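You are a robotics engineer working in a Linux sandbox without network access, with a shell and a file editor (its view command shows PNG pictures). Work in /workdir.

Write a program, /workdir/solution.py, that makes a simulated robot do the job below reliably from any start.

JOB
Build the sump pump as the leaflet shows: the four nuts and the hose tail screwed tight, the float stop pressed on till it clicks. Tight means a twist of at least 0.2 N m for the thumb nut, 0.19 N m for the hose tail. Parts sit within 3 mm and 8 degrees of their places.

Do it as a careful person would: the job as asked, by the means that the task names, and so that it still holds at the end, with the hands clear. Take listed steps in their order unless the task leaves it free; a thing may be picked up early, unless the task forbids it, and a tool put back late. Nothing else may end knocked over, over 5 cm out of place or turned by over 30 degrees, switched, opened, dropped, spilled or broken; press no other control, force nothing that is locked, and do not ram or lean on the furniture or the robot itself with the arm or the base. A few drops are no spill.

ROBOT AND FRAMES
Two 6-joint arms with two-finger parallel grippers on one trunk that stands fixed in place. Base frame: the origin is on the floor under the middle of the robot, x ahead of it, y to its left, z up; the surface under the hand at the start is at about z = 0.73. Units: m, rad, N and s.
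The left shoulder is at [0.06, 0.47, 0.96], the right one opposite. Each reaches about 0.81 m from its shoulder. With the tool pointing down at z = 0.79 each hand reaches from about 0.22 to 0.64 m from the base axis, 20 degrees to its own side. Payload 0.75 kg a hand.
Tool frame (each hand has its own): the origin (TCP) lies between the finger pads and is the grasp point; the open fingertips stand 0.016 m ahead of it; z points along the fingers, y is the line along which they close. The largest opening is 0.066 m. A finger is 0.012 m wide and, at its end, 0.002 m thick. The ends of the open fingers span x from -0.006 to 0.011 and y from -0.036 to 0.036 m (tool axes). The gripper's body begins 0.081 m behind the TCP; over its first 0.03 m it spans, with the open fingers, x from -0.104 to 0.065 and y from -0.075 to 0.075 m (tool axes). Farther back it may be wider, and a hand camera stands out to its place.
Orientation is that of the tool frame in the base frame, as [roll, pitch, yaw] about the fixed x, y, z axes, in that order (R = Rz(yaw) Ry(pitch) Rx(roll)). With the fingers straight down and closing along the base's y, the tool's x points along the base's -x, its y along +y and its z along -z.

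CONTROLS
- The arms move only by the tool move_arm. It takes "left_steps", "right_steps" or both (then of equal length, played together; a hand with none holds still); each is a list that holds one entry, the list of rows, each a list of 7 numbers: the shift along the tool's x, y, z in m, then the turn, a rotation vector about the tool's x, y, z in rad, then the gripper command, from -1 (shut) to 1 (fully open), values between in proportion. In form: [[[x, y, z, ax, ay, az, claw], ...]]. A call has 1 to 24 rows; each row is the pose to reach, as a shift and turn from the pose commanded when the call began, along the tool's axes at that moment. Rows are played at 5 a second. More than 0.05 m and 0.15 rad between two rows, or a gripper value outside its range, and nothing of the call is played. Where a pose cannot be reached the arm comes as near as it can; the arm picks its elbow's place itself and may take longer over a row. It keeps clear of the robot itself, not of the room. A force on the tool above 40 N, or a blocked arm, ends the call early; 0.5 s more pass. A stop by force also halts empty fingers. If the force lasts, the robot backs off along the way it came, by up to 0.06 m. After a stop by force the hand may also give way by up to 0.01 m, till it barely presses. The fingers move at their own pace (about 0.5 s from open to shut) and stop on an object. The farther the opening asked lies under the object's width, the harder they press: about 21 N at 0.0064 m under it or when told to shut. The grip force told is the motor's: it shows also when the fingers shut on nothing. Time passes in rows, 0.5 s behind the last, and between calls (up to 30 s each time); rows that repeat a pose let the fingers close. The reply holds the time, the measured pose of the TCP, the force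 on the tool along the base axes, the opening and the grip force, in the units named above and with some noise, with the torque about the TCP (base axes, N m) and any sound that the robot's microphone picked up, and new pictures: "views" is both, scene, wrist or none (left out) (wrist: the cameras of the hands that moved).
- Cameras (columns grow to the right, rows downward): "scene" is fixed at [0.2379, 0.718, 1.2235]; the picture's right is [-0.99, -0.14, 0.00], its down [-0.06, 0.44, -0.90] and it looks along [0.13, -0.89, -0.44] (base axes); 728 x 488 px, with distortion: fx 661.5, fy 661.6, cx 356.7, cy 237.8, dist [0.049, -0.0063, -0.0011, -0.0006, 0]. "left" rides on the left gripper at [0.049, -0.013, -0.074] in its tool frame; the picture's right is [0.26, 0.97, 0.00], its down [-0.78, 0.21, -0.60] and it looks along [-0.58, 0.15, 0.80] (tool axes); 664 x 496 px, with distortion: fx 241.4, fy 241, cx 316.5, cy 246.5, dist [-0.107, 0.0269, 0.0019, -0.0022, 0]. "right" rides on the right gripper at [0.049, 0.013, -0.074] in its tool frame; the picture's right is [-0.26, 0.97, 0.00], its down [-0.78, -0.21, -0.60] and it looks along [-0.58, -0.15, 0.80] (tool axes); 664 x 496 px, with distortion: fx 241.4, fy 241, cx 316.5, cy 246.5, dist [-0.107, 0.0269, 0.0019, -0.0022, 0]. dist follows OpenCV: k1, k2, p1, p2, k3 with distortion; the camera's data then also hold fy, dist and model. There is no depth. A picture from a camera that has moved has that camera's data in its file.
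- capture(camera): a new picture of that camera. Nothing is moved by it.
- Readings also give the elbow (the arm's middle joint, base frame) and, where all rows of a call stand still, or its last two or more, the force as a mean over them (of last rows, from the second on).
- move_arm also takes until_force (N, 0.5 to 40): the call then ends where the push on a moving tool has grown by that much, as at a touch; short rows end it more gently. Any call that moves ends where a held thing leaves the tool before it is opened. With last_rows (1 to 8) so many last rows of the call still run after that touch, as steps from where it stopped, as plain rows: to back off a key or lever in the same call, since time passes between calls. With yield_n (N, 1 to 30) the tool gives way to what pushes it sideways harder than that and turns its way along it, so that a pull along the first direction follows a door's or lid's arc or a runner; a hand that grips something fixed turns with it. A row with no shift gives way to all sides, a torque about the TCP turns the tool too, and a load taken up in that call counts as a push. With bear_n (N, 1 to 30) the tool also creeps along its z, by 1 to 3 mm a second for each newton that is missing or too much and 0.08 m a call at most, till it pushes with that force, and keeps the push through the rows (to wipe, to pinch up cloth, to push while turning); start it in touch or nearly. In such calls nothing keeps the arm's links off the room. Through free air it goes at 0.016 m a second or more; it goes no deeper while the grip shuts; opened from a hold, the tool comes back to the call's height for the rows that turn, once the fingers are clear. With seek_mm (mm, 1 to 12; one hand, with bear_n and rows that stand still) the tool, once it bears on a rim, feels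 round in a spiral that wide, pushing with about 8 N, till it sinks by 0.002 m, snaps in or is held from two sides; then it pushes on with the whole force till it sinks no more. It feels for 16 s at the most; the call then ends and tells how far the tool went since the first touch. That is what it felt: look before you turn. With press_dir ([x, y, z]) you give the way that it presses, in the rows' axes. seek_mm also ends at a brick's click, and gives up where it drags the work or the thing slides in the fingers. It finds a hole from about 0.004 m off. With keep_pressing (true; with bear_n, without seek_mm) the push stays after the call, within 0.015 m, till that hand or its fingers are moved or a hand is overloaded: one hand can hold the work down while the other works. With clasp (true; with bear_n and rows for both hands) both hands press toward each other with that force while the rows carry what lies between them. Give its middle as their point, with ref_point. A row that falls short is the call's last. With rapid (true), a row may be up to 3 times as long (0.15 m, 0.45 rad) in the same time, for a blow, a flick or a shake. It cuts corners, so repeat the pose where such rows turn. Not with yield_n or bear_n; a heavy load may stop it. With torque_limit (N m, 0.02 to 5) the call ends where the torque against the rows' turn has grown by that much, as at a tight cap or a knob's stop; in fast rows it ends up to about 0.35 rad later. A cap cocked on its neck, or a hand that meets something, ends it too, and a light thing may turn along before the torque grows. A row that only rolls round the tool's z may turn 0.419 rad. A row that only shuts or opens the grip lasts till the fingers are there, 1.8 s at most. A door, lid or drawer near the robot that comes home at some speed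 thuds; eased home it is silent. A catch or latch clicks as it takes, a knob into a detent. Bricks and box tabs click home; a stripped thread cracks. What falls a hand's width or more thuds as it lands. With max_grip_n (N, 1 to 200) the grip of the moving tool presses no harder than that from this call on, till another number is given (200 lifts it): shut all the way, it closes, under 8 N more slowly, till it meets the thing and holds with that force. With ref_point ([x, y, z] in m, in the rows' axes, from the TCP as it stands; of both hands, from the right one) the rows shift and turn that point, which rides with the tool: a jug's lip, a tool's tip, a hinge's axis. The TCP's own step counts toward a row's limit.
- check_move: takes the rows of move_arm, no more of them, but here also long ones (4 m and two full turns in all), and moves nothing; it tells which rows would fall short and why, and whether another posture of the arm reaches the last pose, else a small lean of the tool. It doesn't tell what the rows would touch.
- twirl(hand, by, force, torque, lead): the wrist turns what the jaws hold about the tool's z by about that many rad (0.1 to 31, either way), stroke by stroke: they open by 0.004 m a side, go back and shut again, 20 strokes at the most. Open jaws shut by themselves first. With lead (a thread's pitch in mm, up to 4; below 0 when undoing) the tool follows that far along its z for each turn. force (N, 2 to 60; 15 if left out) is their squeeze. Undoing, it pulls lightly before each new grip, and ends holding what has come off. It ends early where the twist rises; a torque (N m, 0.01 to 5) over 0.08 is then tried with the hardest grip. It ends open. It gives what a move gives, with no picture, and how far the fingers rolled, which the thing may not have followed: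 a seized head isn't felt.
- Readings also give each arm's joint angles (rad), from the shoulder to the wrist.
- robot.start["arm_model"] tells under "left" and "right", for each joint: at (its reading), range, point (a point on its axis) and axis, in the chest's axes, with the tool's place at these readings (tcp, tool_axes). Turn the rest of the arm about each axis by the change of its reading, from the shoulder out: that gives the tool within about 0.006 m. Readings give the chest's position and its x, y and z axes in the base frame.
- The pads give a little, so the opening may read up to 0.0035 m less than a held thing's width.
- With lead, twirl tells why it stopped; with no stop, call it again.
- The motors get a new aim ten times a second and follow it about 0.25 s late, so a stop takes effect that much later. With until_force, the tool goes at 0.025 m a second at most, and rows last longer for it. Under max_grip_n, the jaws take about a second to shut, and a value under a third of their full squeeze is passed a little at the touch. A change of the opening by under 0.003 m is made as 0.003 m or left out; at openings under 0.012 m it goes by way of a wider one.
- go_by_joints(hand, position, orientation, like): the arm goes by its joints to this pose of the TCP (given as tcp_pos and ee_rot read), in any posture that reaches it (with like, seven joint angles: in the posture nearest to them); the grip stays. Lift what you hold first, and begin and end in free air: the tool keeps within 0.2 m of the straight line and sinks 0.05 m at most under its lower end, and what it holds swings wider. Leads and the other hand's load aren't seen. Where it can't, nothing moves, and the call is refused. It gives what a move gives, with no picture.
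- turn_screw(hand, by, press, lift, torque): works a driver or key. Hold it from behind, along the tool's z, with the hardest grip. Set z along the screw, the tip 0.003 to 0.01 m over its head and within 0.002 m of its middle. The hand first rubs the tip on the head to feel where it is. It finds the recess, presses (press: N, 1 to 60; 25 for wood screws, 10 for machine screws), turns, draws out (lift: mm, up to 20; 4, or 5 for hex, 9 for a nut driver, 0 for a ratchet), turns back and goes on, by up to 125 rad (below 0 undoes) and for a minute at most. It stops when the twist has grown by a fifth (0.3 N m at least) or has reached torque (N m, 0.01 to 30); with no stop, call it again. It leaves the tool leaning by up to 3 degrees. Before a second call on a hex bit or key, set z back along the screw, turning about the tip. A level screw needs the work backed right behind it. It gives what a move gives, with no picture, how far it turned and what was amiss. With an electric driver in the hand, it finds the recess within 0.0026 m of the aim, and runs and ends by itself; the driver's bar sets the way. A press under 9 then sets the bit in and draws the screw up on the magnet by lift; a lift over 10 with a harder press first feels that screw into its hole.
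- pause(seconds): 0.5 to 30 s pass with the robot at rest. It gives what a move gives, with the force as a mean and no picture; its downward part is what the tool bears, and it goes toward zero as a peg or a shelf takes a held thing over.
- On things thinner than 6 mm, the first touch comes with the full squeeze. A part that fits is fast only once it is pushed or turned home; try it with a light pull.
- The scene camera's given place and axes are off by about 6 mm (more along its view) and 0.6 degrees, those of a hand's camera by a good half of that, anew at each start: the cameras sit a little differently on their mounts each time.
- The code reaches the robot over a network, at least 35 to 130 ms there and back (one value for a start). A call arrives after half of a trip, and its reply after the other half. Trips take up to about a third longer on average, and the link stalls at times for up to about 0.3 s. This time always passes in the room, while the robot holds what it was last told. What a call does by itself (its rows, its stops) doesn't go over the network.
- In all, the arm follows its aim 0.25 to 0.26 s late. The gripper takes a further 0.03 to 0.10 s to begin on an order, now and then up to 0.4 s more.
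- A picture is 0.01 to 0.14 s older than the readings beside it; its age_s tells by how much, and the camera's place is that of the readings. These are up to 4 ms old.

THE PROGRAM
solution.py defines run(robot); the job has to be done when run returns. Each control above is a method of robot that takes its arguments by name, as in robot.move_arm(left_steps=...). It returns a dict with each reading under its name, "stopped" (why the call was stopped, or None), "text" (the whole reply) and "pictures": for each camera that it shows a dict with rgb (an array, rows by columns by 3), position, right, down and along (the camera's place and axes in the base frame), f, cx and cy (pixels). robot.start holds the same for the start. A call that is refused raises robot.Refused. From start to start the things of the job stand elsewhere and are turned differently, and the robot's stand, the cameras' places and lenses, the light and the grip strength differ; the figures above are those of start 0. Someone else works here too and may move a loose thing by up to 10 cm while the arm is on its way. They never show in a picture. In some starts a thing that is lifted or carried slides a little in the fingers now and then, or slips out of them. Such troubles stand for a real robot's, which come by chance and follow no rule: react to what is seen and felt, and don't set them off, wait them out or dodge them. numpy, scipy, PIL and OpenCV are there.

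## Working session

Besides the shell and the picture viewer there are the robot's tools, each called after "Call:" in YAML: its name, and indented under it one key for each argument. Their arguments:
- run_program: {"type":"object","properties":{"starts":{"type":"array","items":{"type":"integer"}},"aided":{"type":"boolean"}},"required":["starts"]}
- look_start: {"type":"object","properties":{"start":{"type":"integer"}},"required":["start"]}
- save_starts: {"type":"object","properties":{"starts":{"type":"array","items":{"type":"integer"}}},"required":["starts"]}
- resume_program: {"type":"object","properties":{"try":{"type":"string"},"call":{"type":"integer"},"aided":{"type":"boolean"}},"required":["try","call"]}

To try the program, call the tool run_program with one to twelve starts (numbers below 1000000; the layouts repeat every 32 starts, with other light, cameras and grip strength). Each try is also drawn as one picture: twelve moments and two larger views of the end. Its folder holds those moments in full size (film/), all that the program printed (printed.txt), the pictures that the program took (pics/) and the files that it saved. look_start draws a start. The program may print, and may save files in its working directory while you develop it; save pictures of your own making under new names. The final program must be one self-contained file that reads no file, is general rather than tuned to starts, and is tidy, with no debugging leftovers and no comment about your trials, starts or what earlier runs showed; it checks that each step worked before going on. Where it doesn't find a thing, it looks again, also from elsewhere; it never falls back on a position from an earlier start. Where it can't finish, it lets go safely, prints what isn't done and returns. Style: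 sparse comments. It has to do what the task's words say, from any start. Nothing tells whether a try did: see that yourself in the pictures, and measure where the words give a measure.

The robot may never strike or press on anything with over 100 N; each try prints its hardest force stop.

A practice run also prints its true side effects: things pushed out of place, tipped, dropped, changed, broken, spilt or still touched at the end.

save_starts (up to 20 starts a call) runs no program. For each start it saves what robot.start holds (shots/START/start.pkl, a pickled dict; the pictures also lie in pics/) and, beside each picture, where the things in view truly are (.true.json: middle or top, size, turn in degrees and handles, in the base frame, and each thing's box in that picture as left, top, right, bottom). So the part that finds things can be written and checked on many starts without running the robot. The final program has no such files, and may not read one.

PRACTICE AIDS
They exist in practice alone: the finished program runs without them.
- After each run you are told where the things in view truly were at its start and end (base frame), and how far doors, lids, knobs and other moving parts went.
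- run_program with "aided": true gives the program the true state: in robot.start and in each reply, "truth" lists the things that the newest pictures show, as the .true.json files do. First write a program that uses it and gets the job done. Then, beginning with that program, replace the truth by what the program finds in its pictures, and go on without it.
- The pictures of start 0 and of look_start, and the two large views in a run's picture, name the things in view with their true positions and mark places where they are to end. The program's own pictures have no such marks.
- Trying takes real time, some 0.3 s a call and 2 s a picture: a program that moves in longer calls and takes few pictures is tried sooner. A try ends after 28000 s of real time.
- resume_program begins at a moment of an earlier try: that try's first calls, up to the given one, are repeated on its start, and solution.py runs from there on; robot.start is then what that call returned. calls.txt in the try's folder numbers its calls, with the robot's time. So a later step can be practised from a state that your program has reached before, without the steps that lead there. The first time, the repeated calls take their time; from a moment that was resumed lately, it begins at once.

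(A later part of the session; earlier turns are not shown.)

```bash
cd /workdir; cat src/h_foot.py src/i_bench.py
```

```text
# ---------------------------------------------------------------- the foot, and what it shows of the arms

class Plan:
    """A picture redrawn as seen from straight above, true to scale at one height."""

    def __init__(self, view, z, pitch, slant=50 * DEG):
        eye = view.T[:3, 3]
        half = (eye[2] - z) * np.tan(slant)
        self.z, self.pitch, self.corner = z, pitch, eye[:2] - half
        u = np.arange(0, 2 * half, pitch)
        P = np.stack([*np.meshgrid(u + self.corner[0], u + self.corner[1]), np.full((len(u), len(u)), z)], -1)
        Q = apply(inv(view.T), P)
        uv = view.lens(Q).astype(np.float32)
        self.seen = view.shows(uv) & (Q[..., 2] > 0.02) & (np.linalg.norm(P[..., :2] - eye[:2], axis=-1) < half)
        self.rgb = view.colours(uv)

    def point(self, row, column):
        return np.array([*(self.corner + np.array([column, row]) * self.pitch), self.z])


def foot_guesses(view):
    """Poses at which a dark plate with the foot's two white labels might lie."""
    plan = Plan(view, PLATE, 0.003, 58 * DEG)
    tone = np.log(plan.rgb + 20)
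    dark = -tone.mean(-1) - 0.7 * (tone[..., 0] - tone[..., 2])
    dark = ((dark - dark[plan.seen].mean()) * plan.seen).astype(np.float32)
    u, v = np.meshgrid(*[np.arange(-50, 51) * 3.0] * 2)
    guesses = []
    for yaw in np.arange(0, 360, 6) * DEG:
        x, y = u * np.cos(yaw) + v * np.sin(yaw), v * np.cos(yaw) - u * np.sin(yaw)

        def inside(at, half):
            return np.maximum(abs(x - at[0]) - half[0], abs(y - at[1]) - half[1])
        edge = inside((-5, 0), (120, 68))
        label = np.minimum(inside((0, -56), (30, 6)), inside((90, -34), (18, 6)))
        parts = (edge < 0) & (edge > -15) & (label > 0), (edge > 0) & (edge < 15), (label > 2) & (label < 7), label < 0
        kernel = sum(w * m / m.sum() for w, m in zip((1, -1, 0.6, -0.6), parts))
        match = cv2.filter2D(dark, -1, kernel.astype(np.float32), borderType=cv2.BORDER_CONSTANT)
        guesses.append((match.max(), pose(rot(Z * yaw), plan.point(*np.unravel_index(match.argmax(), match.shape)))))
    return sorted(guesses, key=lambda g: -g[0])[:3]


def calibrate(arms, foot, sights):
    """Joint offsets of both arms and the foot's pose that agree best with sights (view, foot in camera, cov)."""
    roots = [np.linalg.cholesky(np.linalg.inv(4 * cov + np.diag([0.0003] * 3 + [0.002] * 3) ** 2)).T
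             for _, _, cov in sights]
    sigma = np.array([0.1, 0.1, 0.001, 0.004, 0.004, 1] + [0.01, 0.01, 0.015, 0.04, 0.04, 0.04] * 2)
    foot = level(foot, PLATE)

    def errors(x):
        offsets = dict(zip(arms, x[6:].reshape(2, 6)))
        F = foot @ step(x[:6])
        return np.concatenate([x / sigma] + [
            root @ gap(F, links(v.arm.shoulder, v.reading + offsets[v.arm])[0] @ v.arm.mount @ seen)
            for (v, seen, _), root in zip(sights, roots)])

    x = np.concatenate([np.zeros(6)] + [arm.offsets for arm in arms])
    x = least_squares(errors, x, x_scale=sigma, loss='soft_l1', f_scale=2, max_nfev=12).x
    for arm, offsets in zip(arms, x[6:].reshape(2, 6)):
        arm.offsets = offsets
    log('calib', len(sights), x[:6] * 1e3, x[6:] / DEG, 'rms', float(errors(x)[18:].std()))  #D
    return foot @ step(x[:6])


def refresh(view):
    view.T = links(view.arm.shoulder, view.reading + view.arm.offsets)[0] @ view.arm.mount


def wood_colour(views, foot):
    """How these pictures show the wood round the foot."""
    a = np.linspace(0, 2 * np.pi, 200)
    way = np.c_[np.cos(a), np.sin(a), 0 * a]
    way /= abs(way).max(1, keepdims=True)
    P = apply(foot, np.vstack([way * (120 + e, 68 + e, 0) - (5, 0, 12) for e in (15, 25, 35)]) * MM)
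    return np.median(np.vstack([chroma(v.colours(v.project(P[v.sees(P, [(FOOT.shape, foot)])]))) for v in views]), 0)


# ---------------------------------------------------------------- the bench

ROOM = (Shape().block((450, 0), (400, 900), 0, TABLE / MM).block((0, 0), (190, 900), 0, 835)
        .tube(90, 0, 1000, at=(60, 470)).tube(90, 0, 1000, at=(60, -470)), np.eye(4))
PLANK = Shape().block((0, 0), BOARD_HALF / MM + 2, -12, 0)
LEAFLET = Shape().block((100, 0), (100, 250), -50, 320)
COVER = Shape().block((0, 0), (300, 700), -70, 48)
CRUISE = BOARD + 0.064
SEEN = 0.45
PLAINEST_FIRST = CASING, MOTOR, FLOAT, SEAL, VALVE, STOP, NUT, IMPELLER, SCREEN, WASHER, TAIL, BUSH, SHAFT


def sigmas(side, height, lean, spin):
    return np.array([side, side, height, lean, lean, spin])


class Bench:
    """The two arms and what is known about the things in front of them."""

    def __init__(self, robot):
        self.arms = [Arm(robot, 'right'), Arm(robot, 'left')]
        self.board, self.surveyed = shift((0.46, -0.08, BOARD)), False
        self.foot, self.foot_doubt, self.parts, self.racks, self.pump = None, None, [], [], []

    def bodies(self, *but):
        return [p.body for p in self.parts if not (p.arm or p.lost or p in but)]

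    def things(self, *but):
        leaflet = self.board @ pose(rot(Y * 0.4), (BOARD_HALF[0] + 0.015, 0, TABLE - BOARD))
        return [ROOM, (PLANK, self.board), (LEAFLET, leaflet)] + self.racks + self.bodies(*but)

    def obstacles(self):
        """What a travelling hand keeps off: also a layer over the bench in which something may stand unseen."""
        return self.things() + [(COVER, lifted(self.board, 0 if self.surveyed else 0.06))]

    def park(self, arm):
        T = pose(DOWN, arm.shoulder + (0.27, 0, 0.02))
        if norm(arm.T[:3, 3] - T[:3, 3]) > 0.03:
            arm.travel(T, self.obstacles())

    def visit(self, arm, T, opening=None):
        """Bring a hand to a pose, with the other arm out of its way."""
        self.park(self.arms[arm is self.arms[0]])
        arm.travel(T, self.obstacles(), opening)

    def look(self, point, distance, along=-Z, arm=None, **options):
        """A list with a picture of a point from about this direction; empty where the arm cannot get there."""
        arm = arm or min(self.arms, key=lambda a: norm(point - a.shoulder))
        T = arm.viewpoint(point, self.obstacles(), distance, along, **options)
        if T is None:
            return []
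        self.visit(arm, T, None if arm.load else OPEN)
        return [arm.picture()]

    def calibrate(self):
        """Look at the foot from several sides with each arm: that shows the arms' errors, and the board."""
        views, sights = [], []

        def own():
            return [view for view, _, _ in sights if view.arm is arm]

        def sight(view):
            views.append(view)
            refresh(view)
            starts = [self.foot.T] if own() else [T for _, T in foot_guesses(view)]
            best = max((fit([view], FOOT.shape, T, [0.02] * 3 + [0.06] * 3, (8, 6, 4, 2, 1, 1)) for T in starts),
                       key=lambda f: f.score)
            log('foot', arm.name, best.score, best.count)  #D
            if best.score > 0.55 and best.count > 170:
                if self.foot is None:
                    self.foot = Part(FOOT, best.T)
                    self.foot.place, self.parts = np.eye(4), [self.foot]
                sights.append((view, inv(view.T) @ best.T, best.cov))
                self.foot.T = calibrate(self.arms, self.foot.T, sights)

        for arm in self.arms:
            fingers = False
            for spot in (None, (0.42, -0.08), (0.42, 0.04), (0.42, -0.22), (0.32, -0.08), (0.52, -0.08), (0.42, 0.2)):
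                for view in self.look(np.array([*spot, PLATE]), 0.3, arm=arm) if spot else [arm.picture()]:
                    fingers = fingers or arm.find_fingers(view)
                    if fingers:
                        sight(view)
                if own():
                    break
            else:
                raise Trouble(f'the {arm.name} camera does not find the pump foot')
            out = unit((self.foot.middle - arm.shoulder) * (1, 1, 0))
            side = np.cross(Z, out)
            for k, (distance, spin, lean) in enumerate((
                    (0.24, 0, 0.5 * out), (0.24, 90, 0.5 * side), (0.24, 150, 0 * out), (0.24, -90, 0.4 * out),
                    (0.3, 150, 0.5 * out), (0.3, -60, out - 0.5 * side), (0.32, 60, out + 0.5 * side), (0.3, 0, out))):
                if k < 4 or len(own()) < 4:
                    for view in self.look(self.foot.T[:3, 3], distance, lean - Z, arm, spins=spin + np.array([0, -30, 30])):
                        sight(view)
        for view in views:
            refresh(view)
        for arm in self.arms:
            arm.wood = wood_colour(own(), self.foot.T)
        self.board = Map(views).board()
        self.join(self.foot)

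    def survey(self):
        points = [(x, y, 0) for k, y in enumerate((0.42, 0.21, 0, -0.21, -0.42))
                  for x in (-0.15, 0, 0.14)[::1 if k % 2 else -1]]
        return [view for point in apply(self.board, points) for view in self.look(point, 0.25)]

    def identify(self, views):
        """Find all parts in pictures of the whole bench."""
        chart = Map(views)
        self.board, self.surveyed = chart.board(), True
        for kind in PLAINEST_FIRST:
            matches = find(views, chart, self.board, kind, kind.number, self.bodies(), bool(kind.rack))
            for k in range(kind.number):
                part = Part(kind, self.foot.T)
                self.parts.append(part)
                part.lost = k >= len(matches)
                if not part.lost:
                    self.adopt(part, matches[k], views)

    def adopt(self, part, found, views):
        kind, point = part.kind, found.middle
        part.T, part.lost, part.shape = found.T, False, kind.racked if found.racked else kind.shape
        part.unsure = found.score < SURE - 0.1 * found.racked or found.T[2, 2] < 0.995
        part.unsure |= kind.round and not found.racked and beyond(self.board, point) > -kind.radius
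        if found.racked:
            self.racks.append((kind.rack[1], found.T))
        if kind is MOTOR:
            options = [part.T @ pose(rot(Z * k * np.pi / 2)) for k in range(4)]
            proof = np.array([sum(label_proof(view, T, self.bodies(part)) for view in views) for T in options])
            second, first = np.argsort(proof)[2:]
            part.T, part.unsure = options[first], part.unsure or proof[first] - proof[second] < 15
            log('label', proof)  #D
        log('found', kind.name, found.score, point / MM, angle(found.T[:3, 2], Z) / DEG, part.unsure, truly(kind, part.T))  #D

    def inspect(self, part):
        """Look closely at a loose part from several sides; False if it is not there."""
        kind, point = part.kind, part.middle
        if kind is MOTOR:
            views = [v for a in range(4) for v in self.look(point, 0.2, rot(Z * a * np.pi / 2) @ part.T[:3, 1] - Z)]
        else:
            distance = 0.15 + kind.radius / 2 + kind.height / 2
            views = self.look(point, distance) + self.look(point, distance + 0.02, 0.6 * Y * np.sign(point[1]) - Z)
        ways = [(False, False)] + [(True, False)] * kind.round + [(False, True)] * (part.shape is kind.racked)
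        matches = [match(views, kind, point, self.board, self.bodies(part), 0.012 + 0.2 * kind.height, *way)
                   for way in ways if views]
        found = max(filter(None, matches), key=lambda m: m.gain + 5 * m.racked, default=None)
        if found is None or found.score < SEEN:
            log('inspect failed', kind.name, found and found.score)  #D
            return False
        self.adopt(part, found, views)
        part.unsure = False
        return True

    def search(self, part):
        """Find a loose part anew: round about its last place, then all over the bench."""
        kind, point, views = part.kind, part.middle * (1, 1, 0) + Z * BOARD, []
        for stage in ([0 * X], 0.1 * np.array([X, Y, -X, -Y]), None):
            views += self.survey() if stage is None else [v for d in stage for v in self.look(point + d, 0.25)]
            part.lost, chart = True, Map(views)
            matches = [m for racked in {False, part.shape is kind.racked}
                       for m in find(views, chart, self.board, kind, 1, self.bodies(), racked, strayed=True)]
            for found in sorted(matches, key=lambda m: -m.score)[:2 + (stage is None)]:
                if found.score > (0.35 if stage is None else SEEN):
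                    self.adopt(part, found, views)
                    if self.inspect(part):
                        return True
        part.lost, part.T = True, resting(kind, np.eye(3), point, BOARD)
        return False

    def see(self, view, part, T, cov, reach=0.0, others=None, guesses=(), plane=(X, Y)):
        """Fit a part near a pose that is known with this covariance; it is also sought within a reach of it."""
        kind = part.kind
        loads = [(arm.load.kind.shape, arm.T @ arm.load.held) for arm in self.arms if arm.load not in (None, part)]
        others = occluders([view], kind, apply(T, kind.shape.middle), (others or self.bodies(part)) + loads)
        starts = [T, *guesses]
        if reach:
            swept = sorted((sweep([view], kind, part.shape, S, reach, others, plane) for S in starts), key=lambda s: -s[0])
            starts = [T] + [poses[0] for _, poses in swept[:3]]
        spreads = (4, 2.5, 1.5, 1, 1)[kind.radius < 0.04:]
        found = max((fit([view], part.shape, S, cov, spreads, T, others) for S in starts), key=lambda f: f.score)
        share = colour_share(view, kind, found.T, others)
        found.good = found.score * min(1, 0.5 + share) > SEEN
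        shot(view, part, found, others)  #D
        log('  see', kind.name, found.score, int(found.count), 'col', share, gap(T, found.T)[:3] / MM, gap(T, found.T)[3:] / DEG, truly(kind, found.T))  #D
        return found

    def join(self, part):
        """From now on this fitted part helps to locate the pump."""
        self.pump.append(part)
        self.foot.shape = Group([(p.kind.shape, p.place) for p in self.pump])

    def locate(self, view, fresh=False, guesses=()):
        """Bring the pump's pose up to date, as this hand sees it from here; False if the picture is not clear."""
        T = level(self.foot.T, PLATE) if fresh else self.foot.T
        cov = doubt(sigmas(0.005, 0.003, 0.012, 0.03)) if fresh else 3 * self.foot_doubt + doubt([0.0005] * 3 + [0.004] * 3)
        found = self.see(view, self.foot, T, cov, 0.012 * fresh, self.bodies(*self.pump) + [(SLAB, self.board)], guesses)
        if found.score < SEEN or found.count < 90:
            return False
        self.foot_doubt = found.cov
        for part in self.parts:
            if part.place is not None:
                part.T = found.T @ part.place
        return True

    def find_pump(self, arm):
        """Look for the pump from above, wherever it may have been moved."""
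        for offset in (0 * X, 0.1 * Y, -0.1 * Y):
            for view in self.look(self.foot.middle + offset, 0.24, arm=arm):
                last = self.foot.T
                for T in [last] + [T for _, T in foot_guesses(view)]:
                    self.foot.T = fit([view], self.foot.shape, T, sigmas(0.02, 0.005, 0.03, 0.06), (8, 6, 4)).T
                    if self.locate(view, fresh=True):
                        return
                self.foot.T = last
        raise Trouble('the pump was not found')
```

```bash
cd /workdir; cat src/j_handling.py
```

```text
# ---------------------------------------------------------------- taking and setting down

SPINS = np.array([pose(rot(Z * a * DEG)) for a in range(0, 360, 15)])
PADS = TIP - Z * 0.005
RELAY_TOLL = 1.5
Stance = collections.namedtuple('Stance', 'cost arm T tool width opening')
Move = collections.namedtuple('Move', 'cost take put direct')


def twins(kind, T, flipped=False):
    """The poses in which a part looks and fits as it does in this one."""
    if not kind.round:
        return T[None]
    if T[2, 2] < 0.99:
        T = T @ pose(rot(Z * np.arctan2(T[2, 1], T[2, 0])))
    ends = [T] + [T @ turn(Y * np.pi, kind.shape.middle)] * (flipped and kind.two_way and T[2, 2] < 0.7)
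    return np.concatenate([end @ SPINS for end in ends])


def headroom(T, kind):
    """How far a part has to be lifted for the journey."""
    return max(0.045, CRUISE - skin_balls(kind.shape, T)[:, 2].min())


class Handler(Bench):
    """Takes parts and sets them down."""

    def __init__(self, robot):
        super().__init__(robot)
        self.failures, self.dice = 0, np.random.default_rng(1)

    def spots(self, part, avoid):
        """Free places on the board: for each the part's equal poses there, and a toll."""
        kind = part.kind
        free = (beyond(self.board, GRID) < 0.012).astype(np.uint8)
        for shape, T in self.bodies(part) + self.racks:
            cv2.fillConvexPoly(free, cv2.convexHull(cells(apply(T, shape.skin()))[:, ::-1].copy()), 0)
        room = cv2.distanceTransform(free, cv2.DIST_L2, 5) * PITCH_XY
        ways = [(S[:3, :3], SPINS[:1], 0) for S in SPINS[::2]]
        if kind.round:
            ways = [(np.eye(3), SPINS[::2], 2 * (kind is SHAFT))]
            if kind is SHAFT or (part.T[2, 2] < 0.7 and kind not in (WASHER, SEAL)):
                ways += [(S[:3, :3] @ rot(Y * np.pi / 2), SPINS[::12], 1) for S in SPINS[::3]]
        for x, y in itertools.product(np.arange(-0.135, 0.136, 0.03), np.arange(-0.36, 0.361, 0.03)):
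            point = apply(self.board, (x, y, 0))
            for R, spins, toll in ways if norm(point - avoid) > 0.06 + kind.radius else []:
                T = resting(kind, R, point, BOARD)
                least = room[tuple(cells(apply(T, kind.shape.skin()[::3])).T)].min()
                if least > 0.012:
                    yield T @ spins, toll + 20 * max(0, 0.035 - least)

    def stance(self, part, grasp, poses, strains, rise, taking, things):
        """The best of these ways for the hand to stand at a part, or None."""
        arm, hold, width, _ = grasp
        best, things = None, things + [(part.kind.shape, None)]
        for k in np.argsort(strains):
            if not strains[k] < (best.cost if best else np.inf):
                break
            tool, things[-1] = poses[k] @ hold, (part.kind.shape, poses[k])
            for extra, toll in ((0.014, 0), (0.008, 0.3)) if taking else ((0.007, 0),):
                opening = min(width + extra, OPEN)
                balls = moved(tool, hand_balls(int(opening / MM)))
                balls[:, 3] += np.clip(0.08 * (np.linalg.norm(balls[:, :3] - apply(tool, TIP), axis=1) - opening / 2), 0, 0.006)
                room = 0.004
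                for height in (0, 0.01, 0.025, (0.025 + rise) / 2, rise):
                    if room > -0.004:
                        room = clearance(balls + (0, 0, height, 0), things if taking else things[:-1], room)
                cost = strains[k] + toll + 250 * (0.004 - room)
                if room > (-0.003 if part.arm else -0.001) and (best is None or cost < best.cost):
                    best = Stance(cost, arm, poses[k], tool, width, opening)
                if room == 0.004:
                    break
        return best

    def plan(self, part, goal, rise, spots=()):
        """The first move on the cheapest way to a goal, straight or by one of the spots; None if there is none.

        Costs begin as what the joints alone allow, and the room for the hand is checked only where it matters.
        """
        kind, things = part.kind, self.things(part)
        grasps = [(arm, *grasp) for arm in self.arms for grasp in kind.grasps]
        grasps += [(part.arm, inv(part.held), part.arm.width, 0)] if part.arm else []
        stops = [twins(kind, part.T, True), twins(kind, part.T if goal is None else goal)] + [s for s, _ in spots]
        rises = [headroom(part.T, kind), rise] + [CRUISE - BOARD] * len(spots)
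        sizes = [len(s) for s in stops]
        poses, ends = np.concatenate(stops), np.cumsum([0] + sizes)
        lifts = np.repeat([shift(Z * h) for h in rises], sizes, 0)
        strains = self.dice.random((len(grasps), len(poses))) * 0.4 * min(self.failures, 3)
        for row, grasp in zip(strains, grasps):
            tools, spare = poses @ grasp[1], not (part.arm and grasp is grasps[-1])
            row += np.maximum(*(strain(grasp[0].shoulder, T, spare) for T in (tools, lifts @ tools)))
            row += np.where(tools[:, 2, 2] < -0.1, 2 * abs(tools[:, 2, 1]), np.inf)
            row[ends[1]:ends[2]] += np.inf if goal is None else self.blindness(tools[ends[1]:ends[2]], rise)
        costs = np.minimum.reduceat(strains, ends[:-1], 1)
        base, known = np.array([[g[3]] for g in grasps]), {}
        if part.arm:
            costs[:, 0], costs[-1, 0], known[len(grasps) - 1, 0] = np.inf, 0, None
        tolls = np.array([np.inf, 0] + [RELAY_TOLL * (1 + part.relays) + toll for _, toll in spots])
        hope = np.array([12 + 3 * (1 - s[0, 2, 2]) + 5 * norm(s[0, :3, 3] - self.foot.T[:3, 3]) for s in stops])
        while True:
            there, on = base + costs + costs[:, :1], (base + costs + costs[:, 1:2])[:len(grasps) - bool(part.arm)]
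            rest = np.minimum(on.min(0), hope) * (np.arange(len(stops)) != 1)
            total = there.min(0) + rest + tolls
            stop = total.argmin()
            if total[stop] == np.inf:
                return None
            first, second = there[:, stop].argmin(), on[:, stop].argmin()
            needed = [(first, 0), (first, stop)] + [(second, 1), (second, stop)] * bool(stop > 1 and rest[stop] < hope[stop])
            g, s = next((key for key in needed if key not in known), (None, None))
            if g is None:
                return Move(total[stop], known[first, 0], known[first, stop], stop == 1)
            known[g, s] = self.stance(part, grasps[g], stops[s], strains[g, ends[s]:ends[s + 1]], rises[s],
                                      s != 1 and not (part.arm and g == len(grasps) - 1), things)
            costs[g, s] = known[g, s].cost if known[g, s] else np.inf

    def blindness(self, tools, rise):
        """A cost for tool poses from which the camera sees little of the pump above the fingers."""
        P = apply(self.foot.T, FOOT.shape.skin()[::25]) - Z * rise / 2
        x, y, z = np.moveaxis((P - tools[:, None, :3, 3]) @ tools[:, :3, :3] - (0.049, 0, -0.074), -1, 0)
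        shown = ((x > -0.5 * z) & (x < 0.15 * z) & (abs(y) < 1.1 * z)).mean(1)
        return 3 * np.maximum(0, 0.3 - shown)

    def bring(self, part, goal, rise, avoid=Z):
        """Get a part into a hand that can put it at the goal, and return the stance there.

        With no goal the part is set down on a free spot.
        """
        for _ in range(10):
            if not part.arm and (part.lost or part.unsure) and (part.lost or not self.inspect(part)):
                if not self.search(part):
                    raise Trouble(f'the {part.kind.name} was not found')
            aim = None if part.unsure else goal
            move = self.plan(part, aim, rise)
            if move is None or move.cost > RELAY_TOLL + 0.6:
                move = self.plan(part, aim, rise, list(self.spots(part, avoid)))
            show(part, move)  #D
            if move is None:
                self.unblock(part, goal is not None)
            elif not part.arm:
                self.take(part, move.take)
            elif move.direct:
                return move.put
            else:
                self.set_down(part, move.put)
                if goal is None:
                    return None
        raise Trouble(f'the {part.kind.name} could not be brought to its place')

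    def unblock(self, part, allowed):
        """Move the nearest loose neighbour out of the way of a part."""
        skin = skin_balls(*part.body)
        gaps = {p: clearance(skin, [p.body], 0.07) for p in self.parts if p.place is None and not p.lost and p is not part}
        if part.arm or not allowed or min(gaps.values(), default=1) >= 0.07:
            part.unsure = True
            raise Trouble(f'no way was found to move the {part.kind.name}')
        self.bring(min(gaps, key=gaps.get), None, 0, part.middle)

    def take(self, part, stance):
        arm, kind, rise = stance.arm, part.kind, headroom(part.T, part.kind)
        part.T, hold = stance.T, inv(stance.T) @ stance.tool
        lean = 0.02 if part.T[2, 2] > 0.995 else 0.07
        self.visit(arm, lifted(stance.tool, rise), stance.opening)
        for height, side, reach in ((0.022, 0.005, 0.014), (0, 0.001, 0.004)):
            found = self.see(arm.picture(), part, part.T, doubt(sigmas(side, min(side, 0.003), lean, lean * (2 - 1.9 * kind.round))), reach)
            if not found.good:
                part.unsure = True
                raise Trouble(f'the {kind.name} is not where it was')
            part.T, part.score = found.T, found.score
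            x = gap(stance.T, found.T)
            if norm(x[:3]) > 0.015 or norm(x[3:]) > 0.2:
                raise Trouble(f'the {kind.name} has been moved')
            arm.settle(lifted(part.T @ hold, height), within=0.001 if height else 0.0006, tries=2 if height else 3)
        if part.place is None and apply(hold, TIP)[2] < 0.0015 and part.shape is kind.shape:
            arm.go(lifted(arm.T, -0.003), pace=0.002, touching=True)
        log('at', gap(part.T @ hold, arm.T)[:3] / MM)  #D
        arm.clasp(0)
        log('grip', arm.width / MM, stance.width / MM, arm.reply[arm.name + '_grip_force'])  #D
        if abs(arm.width + 0.001 - stance.width) > 0.003:
            part.unsure = True
            self.release(arm, stance.opening)
            raise Trouble(f'the fingers missed the {kind.name}')
        part.arm, part.held, part.width, part.shape, arm.load = arm, inv(arm.T) @ part.T, arm.width, kind.shape, part
        self.lift(arm)
        self.see_load(arm, arm.picture(), 0.0012)

    def lift(self, arm):
        """Go straight up until the hand and its load are free to travel."""
        balls, obstacles = moved(arm.T, arm.balls()), self.obstacles()
        height = next((h for h in np.arange(0, 0.13, 0.005) if clearance(balls + (0, 0, h, 0), obstacles) > 0.012), 0.13)
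        if height:
            arm.rise(height + 0.002)

    def see_load(self, arm, view, spread=0.0007):
        """Fit the held part; where it has slid or swung between the pads, find it there."""
        part = arm.load
        T, in_pads = arm.T @ part.held, shift(-PADS) @ part.held
        found = self.see(view, part, T, doubt([spread] * 3 + [0.025, 0.04, 0.025], in_pads))
        if found.score < max(SEEN, part.score - 0.15) and found.count > 20:
            guesses = [arm.T @ turn(Y * a * DEG, PADS) @ part.held for a in range(-84, 90, 12) if a]
            wide = self.see(view, part, T, doubt([0.008, 0.001, 0.008, 0.04, 0.7, 0.1], in_pads), 0.016, None, guesses,
                            arm.T[:3, [0, 2]].T)
            found = wide if wide.score > found.score + 0.08 else found
        if found.count > 20 and found.score < SEEN - 0.07:
            part.T, part.unsure = T, True
            raise Trouble(f'the {part.kind.name} is not seen in the fingers')
        part.T, part.held, part.score, part.unsure = found.T, inv(arm.T) @ found.T, found.score, False

    def release(self, arm, opening):
        part = arm.load
        arm.go(arm.T, touching=True)
        if part:
            part.T, part.arm, part.held, arm.load = arm.T @ part.held, None, None, None
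        arm.clasp(opening)
        arm.rise(0.02, pace=0.004)
        self.lift(arm)

    def lower(self, arm, goal, floor, stride, lag=0.0045):
        """Lower the load to a height over the goal; False if it is held up on the way."""
        aim = arm.height(goal)
        while aim > floor:
            aim = max(aim - stride, floor)
            arm.go(arm.over(goal, aim), pace=0.002, touching=True)
            log('  lower', aim / MM, gap(goal, arm.T @ arm.load.held)[:3] / MM, arm.reply[arm.name + '_wrist_force'])  #D
            if arm.height(goal) > aim + lag:
                return False
        return True

    def set_down(self, part, stance):
        arm = stance.arm
        self.visit(arm, arm.over(stance.T, CRUISE - BOARD))
        if not part.unsure:
            self.see_load(arm, arm.picture())
        arm.settle(arm.over(stance.T, 0.03 if part.unsure else 0.009), within=0.0015, tries=2)
        self.lower(arm, stance.T, -0.02 if part.unsure else -0.009, 0.004)
        self.release(arm, stance.opening)
        found = self.see(arm.picture(), part, stance.T, doubt(sigmas(0.003, 0.002, 0.03, 0.05 - 0.048 * part.kind.round)), 0.008)
        part.T, part.unsure = found.T if found.good else stance.T, not found.good or found.T[2, 2] < 0.99
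        part.relays += 1

    def recover(self):
        """After trouble: note what has left the fingers, and get both hands into free air."""
        for arm in self.arms:
            part = arm.load
            if part and arm.width < 0.4 * part.width:
                part.T, part.arm, part.held, part.lost, arm.load = arm.T @ part.held, None, None, True, None
            if not arm.load and arm.opening < arm.width - 0.002:
                arm.clasp(arm.width + 0.007)
            self.lift(arm)
```

```bash
cd /workdir; cat src/k_fitting.py
```

```text
# ---------------------------------------------------------------- building the pump

class Seat:
    """Where a part comes to rest on its guide, with heights over that (mm).

    entry: it meets its stud, rod or bore; clear: it passes over all else; floor: the hand lowers it no farther;
    lift: the hand needs room from here up; thread: how far it is screwed on from there.
    """

    def __init__(self, kind, at, entry, clear=0, guide=FOOT, floor=-5, lift=0, thread=0):
        self.kind, self.guide, self.at, self.part, self.done = kind, guide, np.array(at) * MM, None, False
        self.entry, self.clear, self.floor, self.lift, self.thread = np.array([entry, max(entry, clear), floor, lift, thread]) * MM


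def leaflet():
    crosswise = [STUDS[k] for k in (0, 2, 1, 3)]
    return [Seat(SHAFT, (0, 0, 3.5), 13.7, 20), Seat(SCREEN, (0, 0, 0), 17.2, 80),
            Seat(BUSH, (0, 0, 13.7), 60.3, guide=SHAFT), Seat(CASING, (0, 0, 17.2), 43.5, 62),
            Seat(IMPELLER, (0, 0, 22.7), 51.3, guide=SHAFT), Seat(SEAL, (0, 0, 19.1), 7, 42, CASING, 0, 36),
            Seat(MOTOR, (0, 0, 42), 18.7, 38),
            *[Seat(WASHER, (*at, 48), 12.7, floor=4, lift=5) for at in crosswise],
            *[Seat(NUT, (*at, 55.2), 5.5, 8, thread=5.2) for at in crosswise],
            Seat(VALVE, (*OUTLET, 20), 23.7, guide=CASING, floor=-2),
            Seat(TAIL, (*OUTLET, 40), 4, 16, CASING, thread=7),
            Seat(FLOAT, (*ROD, 7.5), 84.5), Seat(STOP, (*ROD, 83), 9, floor=1)]


# How the fingers take a threaded part: its width there, and their height over its final place.
WRENCH = {NUT: (0.0255, 0.006), TAIL: (0.0226, 0.030), STOP: (0.0, 0.0158)}


class Fitter(Handler):
    """Fits the parts one after the other."""

    def __init__(self, robot):
        super().__init__(robot)
        self.seats, self.troubles = leaflet(), (Trouble, robot.Refused)

    def guide(self, seat):
        return next(p for p in self.parts if p.kind is seat.guide and p.place is not None)

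    def site(self, seat):
        return self.guide(seat).T @ shift(seat.at)

    def aim(self, arm, seat, fresh):
        """Look at the load, the pump and the part that guides the load."""
        view, guide = arm.picture(), self.guide(seat)
        if arm.load:
            self.see_load(arm, view)
        if not self.locate(view, fresh) and fresh:
            self.find_pump(arm)
            raise Trouble('the pump was not seen well')
        if guide.kind is SHAFT:
            upright = self.foot.T @ shift(guide.place[:3, 3])
            guesses = [guide.T] + [upright @ pose(rot(S[:3, 0] * 0.04)) for S in SPINS[::4] if fresh]
            found = self.see(view, guide, upright if fresh else guide.T,
                             doubt(sigmas(0.0003, 0.0003, 0.04 if fresh else 0.006, 0.002)), guesses=guesses)
            if found.count > 20 and found.score > 0.35:
                guide.place = pose((inv(self.foot.T) @ found.T)[:3, :3], guide.place[:3, 3])
        elif guide.kind is CASING:
            found = self.see(view, guide, guide.T, doubt(sigmas(0.0003, 0.0001, 0.001, 0.004)))
            if found.count > 60 and found.good:
                guide.place = level(inv(self.foot.T) @ found.T, guide.place[2, 3])
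        guide.T = self.foot.T @ guide.place
        return view

    def wiggle(self, arm, goal, radius, press):
        """Circle with the load while it presses lightly; True if it sinks."""
        before = arm.height(goal)
        radii = radius * np.minimum(np.minimum(np.arange(1, 25) / 12, np.arange(23, -1, -1) / 3), 1)
        poses = [shift(r * rot(Z * 0.8 * k) @ X) @ arm.over(goal, before - press) for k, r in enumerate(radii)]
        arm.play(solve(arm.shoulder, np.array(poses)), touching=True)
        log('  wiggle', radius / MM, gap(goal, arm.T @ arm.load.held)[:3] / MM, arm.reply[arm.name + '_wrist_force'])  #D
        return arm.height(goal) < before - 0.0015

    def insert(self, part, stance, seat, rise):
        """Lower a held part into its seat and let go of it."""
        arm, held, site = stance.arm, part.held, self.site(seat)
        spin = pose((inv(site) @ stance.T)[:3, :3])
        tool = arm.over(site @ spin, rise)
        aside = shift(-0.025 * unit(tool[:3, 0] * (1, 1, 0))) @ tool
        self.visit(arm, aside if seat.guide is SHAFT and strain(arm.shoulder, aside) < np.inf else tool)
        heights = [seat.clear + 0.007] + [seat.entry + 0.008] * bool(seat.clear > seat.entry + 0.015) + [seat.entry + 0.004]
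        for k, height in enumerate(heights):
            self.aim(arm, seat, k == 0)
            goal, slip = self.site(seat) @ spin, gap(held, part.held)
            if norm(slip[:3]) > 0.005 or norm(slip[3:]) > 0.12 or norm((goal - site)[:3, 3]) > 0.018:
                raise Trouble(f'the {part.kind.name} has to be aimed anew')
            arm.settle(arm.over(goal, height), part.held[:3, 3], 0.0004, 3 if height == heights[-1] else 2)
        log('  start', gap(goal, arm.T @ part.held)[:3] / MM, gap(goal, arm.T @ part.held)[3:] / DEG)  #D
        arm.heard, lag, radii = '', 0.003 if part.kind is WASHER else 0.0045, [0.0015, 0.003]
        rest = max(seat.floor, 0.004 * (part.kind is SEAL), 0.006 * (part.kind is STOP))
        for _ in range(5):
            if self.lower(arm, goal, max(seat.entry - 0.008, seat.floor), 0.003, lag):
                self.lower(arm, goal, seat.floor, 0.005, lag)
            left = arm.height(goal) - max(rest, 0)
            if left < 0.002 or not radii or (left < 0.004 and len(radii) < 2):
                break
            if not self.wiggle(arm, goal, radii[0], lag - 0.001):
                radii.pop(0)
        self.see_load(arm, arm.picture())
        left = arm.height(goal) - max(rest, 0)
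        log('  left', left / MM, gap(goal, arm.T @ part.held)[:3] / MM, gap(goal, arm.T @ part.held)[3:] / DEG)  #D
        if left > 0.0045 or angle(part.T[:3, 2], goal[:3, 2]) > 0.25:
            raise Trouble(f'the {part.kind.name} does not go in')
        if part.kind is STOP:
            self.push(arm, 0.018)
        self.release(arm, arm.width + 0.007)
        part.T, part.place, seat.part = goal, inv(self.foot.T) @ goal, part
        self.check(arm, seat)

    def push(self, arm, depth):
        """Press down by steps until something is heard to snap home."""
        start = arm.T
        for down in np.arange(0.003, depth + 0.001, 0.003):
            if not self.snapped():
                arm.go(lifted(start, -down), pace=0.002, touching=True)
                log('  push', down / MM, (arm.T - start)[2, 3] / MM, arm.reply[arm.name + '_wrist_force'], arm.heard)  #D

    def snapped(self):
        return any(word in arm.heard for arm in self.arms for word in ('snap', 'click'))

    def check(self, arm, seat):
        """See that a part sits in its seat; where it shows elsewhere, it is loose again."""
        part, kind = seat.part, seat.kind
        for close in (False, True):
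            for view in self.look(part.middle, 0.17, arm=arm) if close else [arm.picture()]:
                self.locate(view, fresh=close)
                found = self.see(view, part, part.T, doubt(sigmas(0.0012, 0.002, 0.04, 0.02 - 0.018 * kind.round)), 0.004)
                x = gap(part.T, found.T)
                log('CHECK', kind.name, found.good, x[:3] / MM, x[3:] / DEG)  #D
                if found.good and norm(x[:2]) < 0.0035 and x[2] < 0.0035 and norm(x[3:]) < 0.11:
                    if kind in (CASING, MOTOR):
                        part.place = level(inv(self.foot.T) @ found.T, part.place[2, 3])
                    return
                if close and found.good:
                    part.T, part.place, seat.part = found.T, None, None
                    raise Trouble(f'the {kind.name} does not sit right')
        T, place, part.place = part.T, part.place, None
        if self.search(part):
            seat.part = None
            raise Trouble(f'the {kind.name} fell off')
        part.T, part.place, part.lost = T, place, False

    def wrench(self, seat):
        """The best way to stand over a threaded part: the arm, its lean, and the wrist's range that is free."""
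        width, height = WRENCH[seat.kind]
        rolls, things, options = np.arange(-2.8, 2.81, 0.08), self.things(seat.part), []
        balls = hand_balls(round(width / MM) + 7)
        for lean, arm in itertools.product(np.array([0, 8, 16, 24, 31]) * DEG, self.arms):
            tool = self.grip_pose(seat, arm, lean, 0)
            cost = max(strain(arm.shoulder, T, 0.7) for T in (tool, lifted(tool, 0.03))) + 6 * lean
            if cost < min((o[0] for o in options), default=np.inf):
                tools = [tool @ pose(rot(Z * roll)) for roll in rolls]
                free = [abs(T[2, 1]) < 0.22 and all(clearance(moved(lifted(T, h), balls), things, 0.003) >= 0.003
                                                    for h in (0, 0.025)) for T in tools]
                runs, count = ndimage.label(free)
                for run in (rolls[runs == k + 1][:46] for k in range(count)):
                    if len(run) > 4:
                        options.append((cost + 0.8 / np.ptp(run) + self.blindness(np.array([tool @ pose(rot(Z * run.mean()))]), 0.03)[0]
                                        + self.dice.random() * 0.3 * self.failures, arm, lean, run[0], run[-1]))
        if not options:
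            raise Trouble(f'no hand can turn the {seat.kind.name}')
        return min(options, key=lambda o: o[0])[1:]

    def grip_pose(self, seat, arm, lean, roll):
        """The tool's pose round a threaded part, leaning toward the shoulder, with the wrist at this roll."""
        site = self.site(seat)
        point = apply(site, Z * (WRENCH[seat.kind][1] + 0.004 - seat.thread))
        inward = unit((arm.shoulder - point) * (1, 1, 0))
        R = rot(np.cross(Z, inward) * lean) @ rot(swing(Z, site[:3, 2])) @ rot(Z * heading(-inward)) @ DOWN
        return pose(R @ rot(Z * roll), point) @ shift(Z * (0.004 - TIP[2]))

    def stroke(self, arm, q, low, high, opening, careful):
        """Open, roll back, shut and roll on. Returns the twist that is left on the wrist."""
        back, on = (q + np.r_[np.zeros(5), roll] for roll in (low, high))
        if careful:
            arm.clasp(opening)
            arm.play([back], touching=True, rapid=True)
            arm.clasp(0)
            arm.play([on, on], touching=True, rapid=True)
        else:
            arm.play([np.r_[q[:5], arm.q[5]]] + [back] * 4 + [on] * 2, [opening] * 3 + [0] * 4, touching=True, rapid=True)
        return -arm.moment @ arm.T[:3, 2]

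    def tighten(self, seat):
        """Screw a part down by strokes of the wrist until the pads slip on it at full grip."""
        part, (arm, lean, low, high) = seat.part, self.wrench(seat)
        middle, half, width = (low + high) / 2, (high - low) / 2, WRENCH[seat.kind][0]
        opening, twists, tight = width + 0.007, [], 0
        log('WRENCH', arm.name, lean / DEG, low / DEG, high / DEG)  #D
        self.visit(arm, lifted(self.grip_pose(seat, arm, lean, middle), 0.03), opening)
        self.aim(arm, seat, fresh=True)
        arm.settle(lifted(self.grip_pose(seat, arm, lean, middle), 0.012), within=0.001, tries=2)
        while tight < 4:
            turned = 2 * half * len(twists)
            if turned > 2 * np.pi * 1.8 * seat.thread / MM + 6:
                break
            if len(twists) % 12 == 0 and not tight:
                arm.clasp(opening)
                if twists:
                    arm.play([q], touching=True, rapid=True)
                self.aim(arm, seat, fresh=False)
                tool = self.grip_pose(seat, arm, lean, middle)
                arm.settle(tool, within=0.0006)
                q = solve(arm.shoulder, tool)
            reach = min(half, 0.45) if tight else half
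            twists.append(self.stroke(arm, q, -reach, reach, opening, careful=tight > 0))
            log('  stroke', len(twists), twists[-1], arm.width / MM, gap(tool, arm.T)[:3] / MM, arm.reply[arm.name + '_wrist_force'])  #D
            if abs(arm.width - width) > 0.004:
                break
            tight = tight + 1 if twists[-1] > min(np.median(twists[:6]), 0.11) + 0.085 else max(0, tight - 1)
        self.release(arm, opening)
        view = self.aim(arm, seat, fresh=False)
        home = self.site(seat) @ shift(-Z * seat.thread)
        found = max((self.see(view, part, lifted(home, h), doubt(sigmas(0.0007, 0.003, 0.02, 0.002))) for h in (0, seat.thread)),
                    key=lambda f: f.score)
        left = gap(home, found.T)[2]
        log('TIGHT', part.kind.name, tight, len(twists), left / MM)  #D
        if tight < 4 and not found.good:
            self.check(arm, seat)
        if (tight < 4 and not (found.good and left < 0.002)) or (found.good and left > 0.004):
            raise Trouble(f'the {part.kind.name} is not tight')
        part.T, part.place = home, inv(self.foot.T) @ home

    def press(self, seat):
        """Press the float stop home with the shut fingertips."""
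        arm, lean, low, high = self.wrench(seat)
        self.visit(arm, lifted(self.grip_pose(seat, arm, lean, (low + high) / 2), 0.03), 0.004)
        self.aim(arm, seat, fresh=True)
        arm.clasp(0)
        tool = self.grip_pose(seat, arm, lean, (low + high) / 2) @ shift(-X * TIP[0])
        arm.settle(lifted(tool, 0.012))
        self.push(arm, 0.03)
        arm.rise(0.03)
        if not self.snapped():
            raise Trouble('the float stop did not click')

    def mount(self, seat):
        if seat.part is None:
            rise = max(seat.clear + 0.015, CRUISE - self.site(seat)[2, 3])
            goal = self.site(seat) @ shift(Z * seat.lift)

            def cost(part):
                move = not part.lost and self.plan(part, goal, rise - seat.lift)
                return -1 if part.arm else move.cost if move else 20 + 10 * part.lost + norm(part.middle - goal[:3, 3])
            loose = [p for p in self.parts if p.kind is seat.kind and p.place is None]
            part = min(loose, key=cost) if loose[1:] else loose[0]
            for other in [arm.load for arm in self.arms if arm.load not in (None, part)]:
                self.bring(other, None, 0)
            self.insert(part, self.bring(part, goal, rise - seat.lift), seat, rise)
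        if seat.thread:
            self.tighten(seat)
        if seat.kind is STOP and not self.snapped():
            self.press(seat)
        if seat.kind in (CASING, MOTOR, NUT, TAIL, FLOAT):
            self.join(seat.part)

    def persist(self, action, tries):
        """Repeat an action until it works."""
        for self.failures in range(tries):
            try:
                if self.failures:
                    self.recover()
                return action()
            except self.troubles as trouble:
                log('TROUBLE', trouble)  #D
                checkpoint(self, f'trouble{_ROBOT[0].calls}')  #D
                if self.failures == tries - 1:
                    raise

    def build(self):
        if not self.pump:
            self.persist(self.calibrate, 2)
        if not self.surveyed:
            self.persist(lambda: self.identify(self.survey()), 2)
            checkpoint(self, 'survey')  #D
        for seat in self.seats:
            if not seat.done:
                self.persist(lambda: self.mount(seat), 8)
                seat.done = True
                checkpoint(self, f'{self.seats.index(seat):02d}{seat.kind.name.split()[-1]}')  #D

    def leave(self):
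        """Set down what the hands hold, and take them out of the way."""
        self.recover()
        for arm in self.arms:
            if arm.load:
                self.bring(arm.load, None, 0)
        for arm in self.arms:
            self.park(arm)


def run(robot):
    fitter = Fitter(robot)
    for action in (fitter.build, lambda: fitter.persist(fitter.leave, 3)):
        try:
            action()
        except fitter.troubles as trouble:
            print(f'Stopped: {trouble}.')
    missing = [seat.kind.name for seat in fitter.seats if not seat.done]
    print('Not done: ' + ', '.join(missing) if missing else 'The pump is built.')
```

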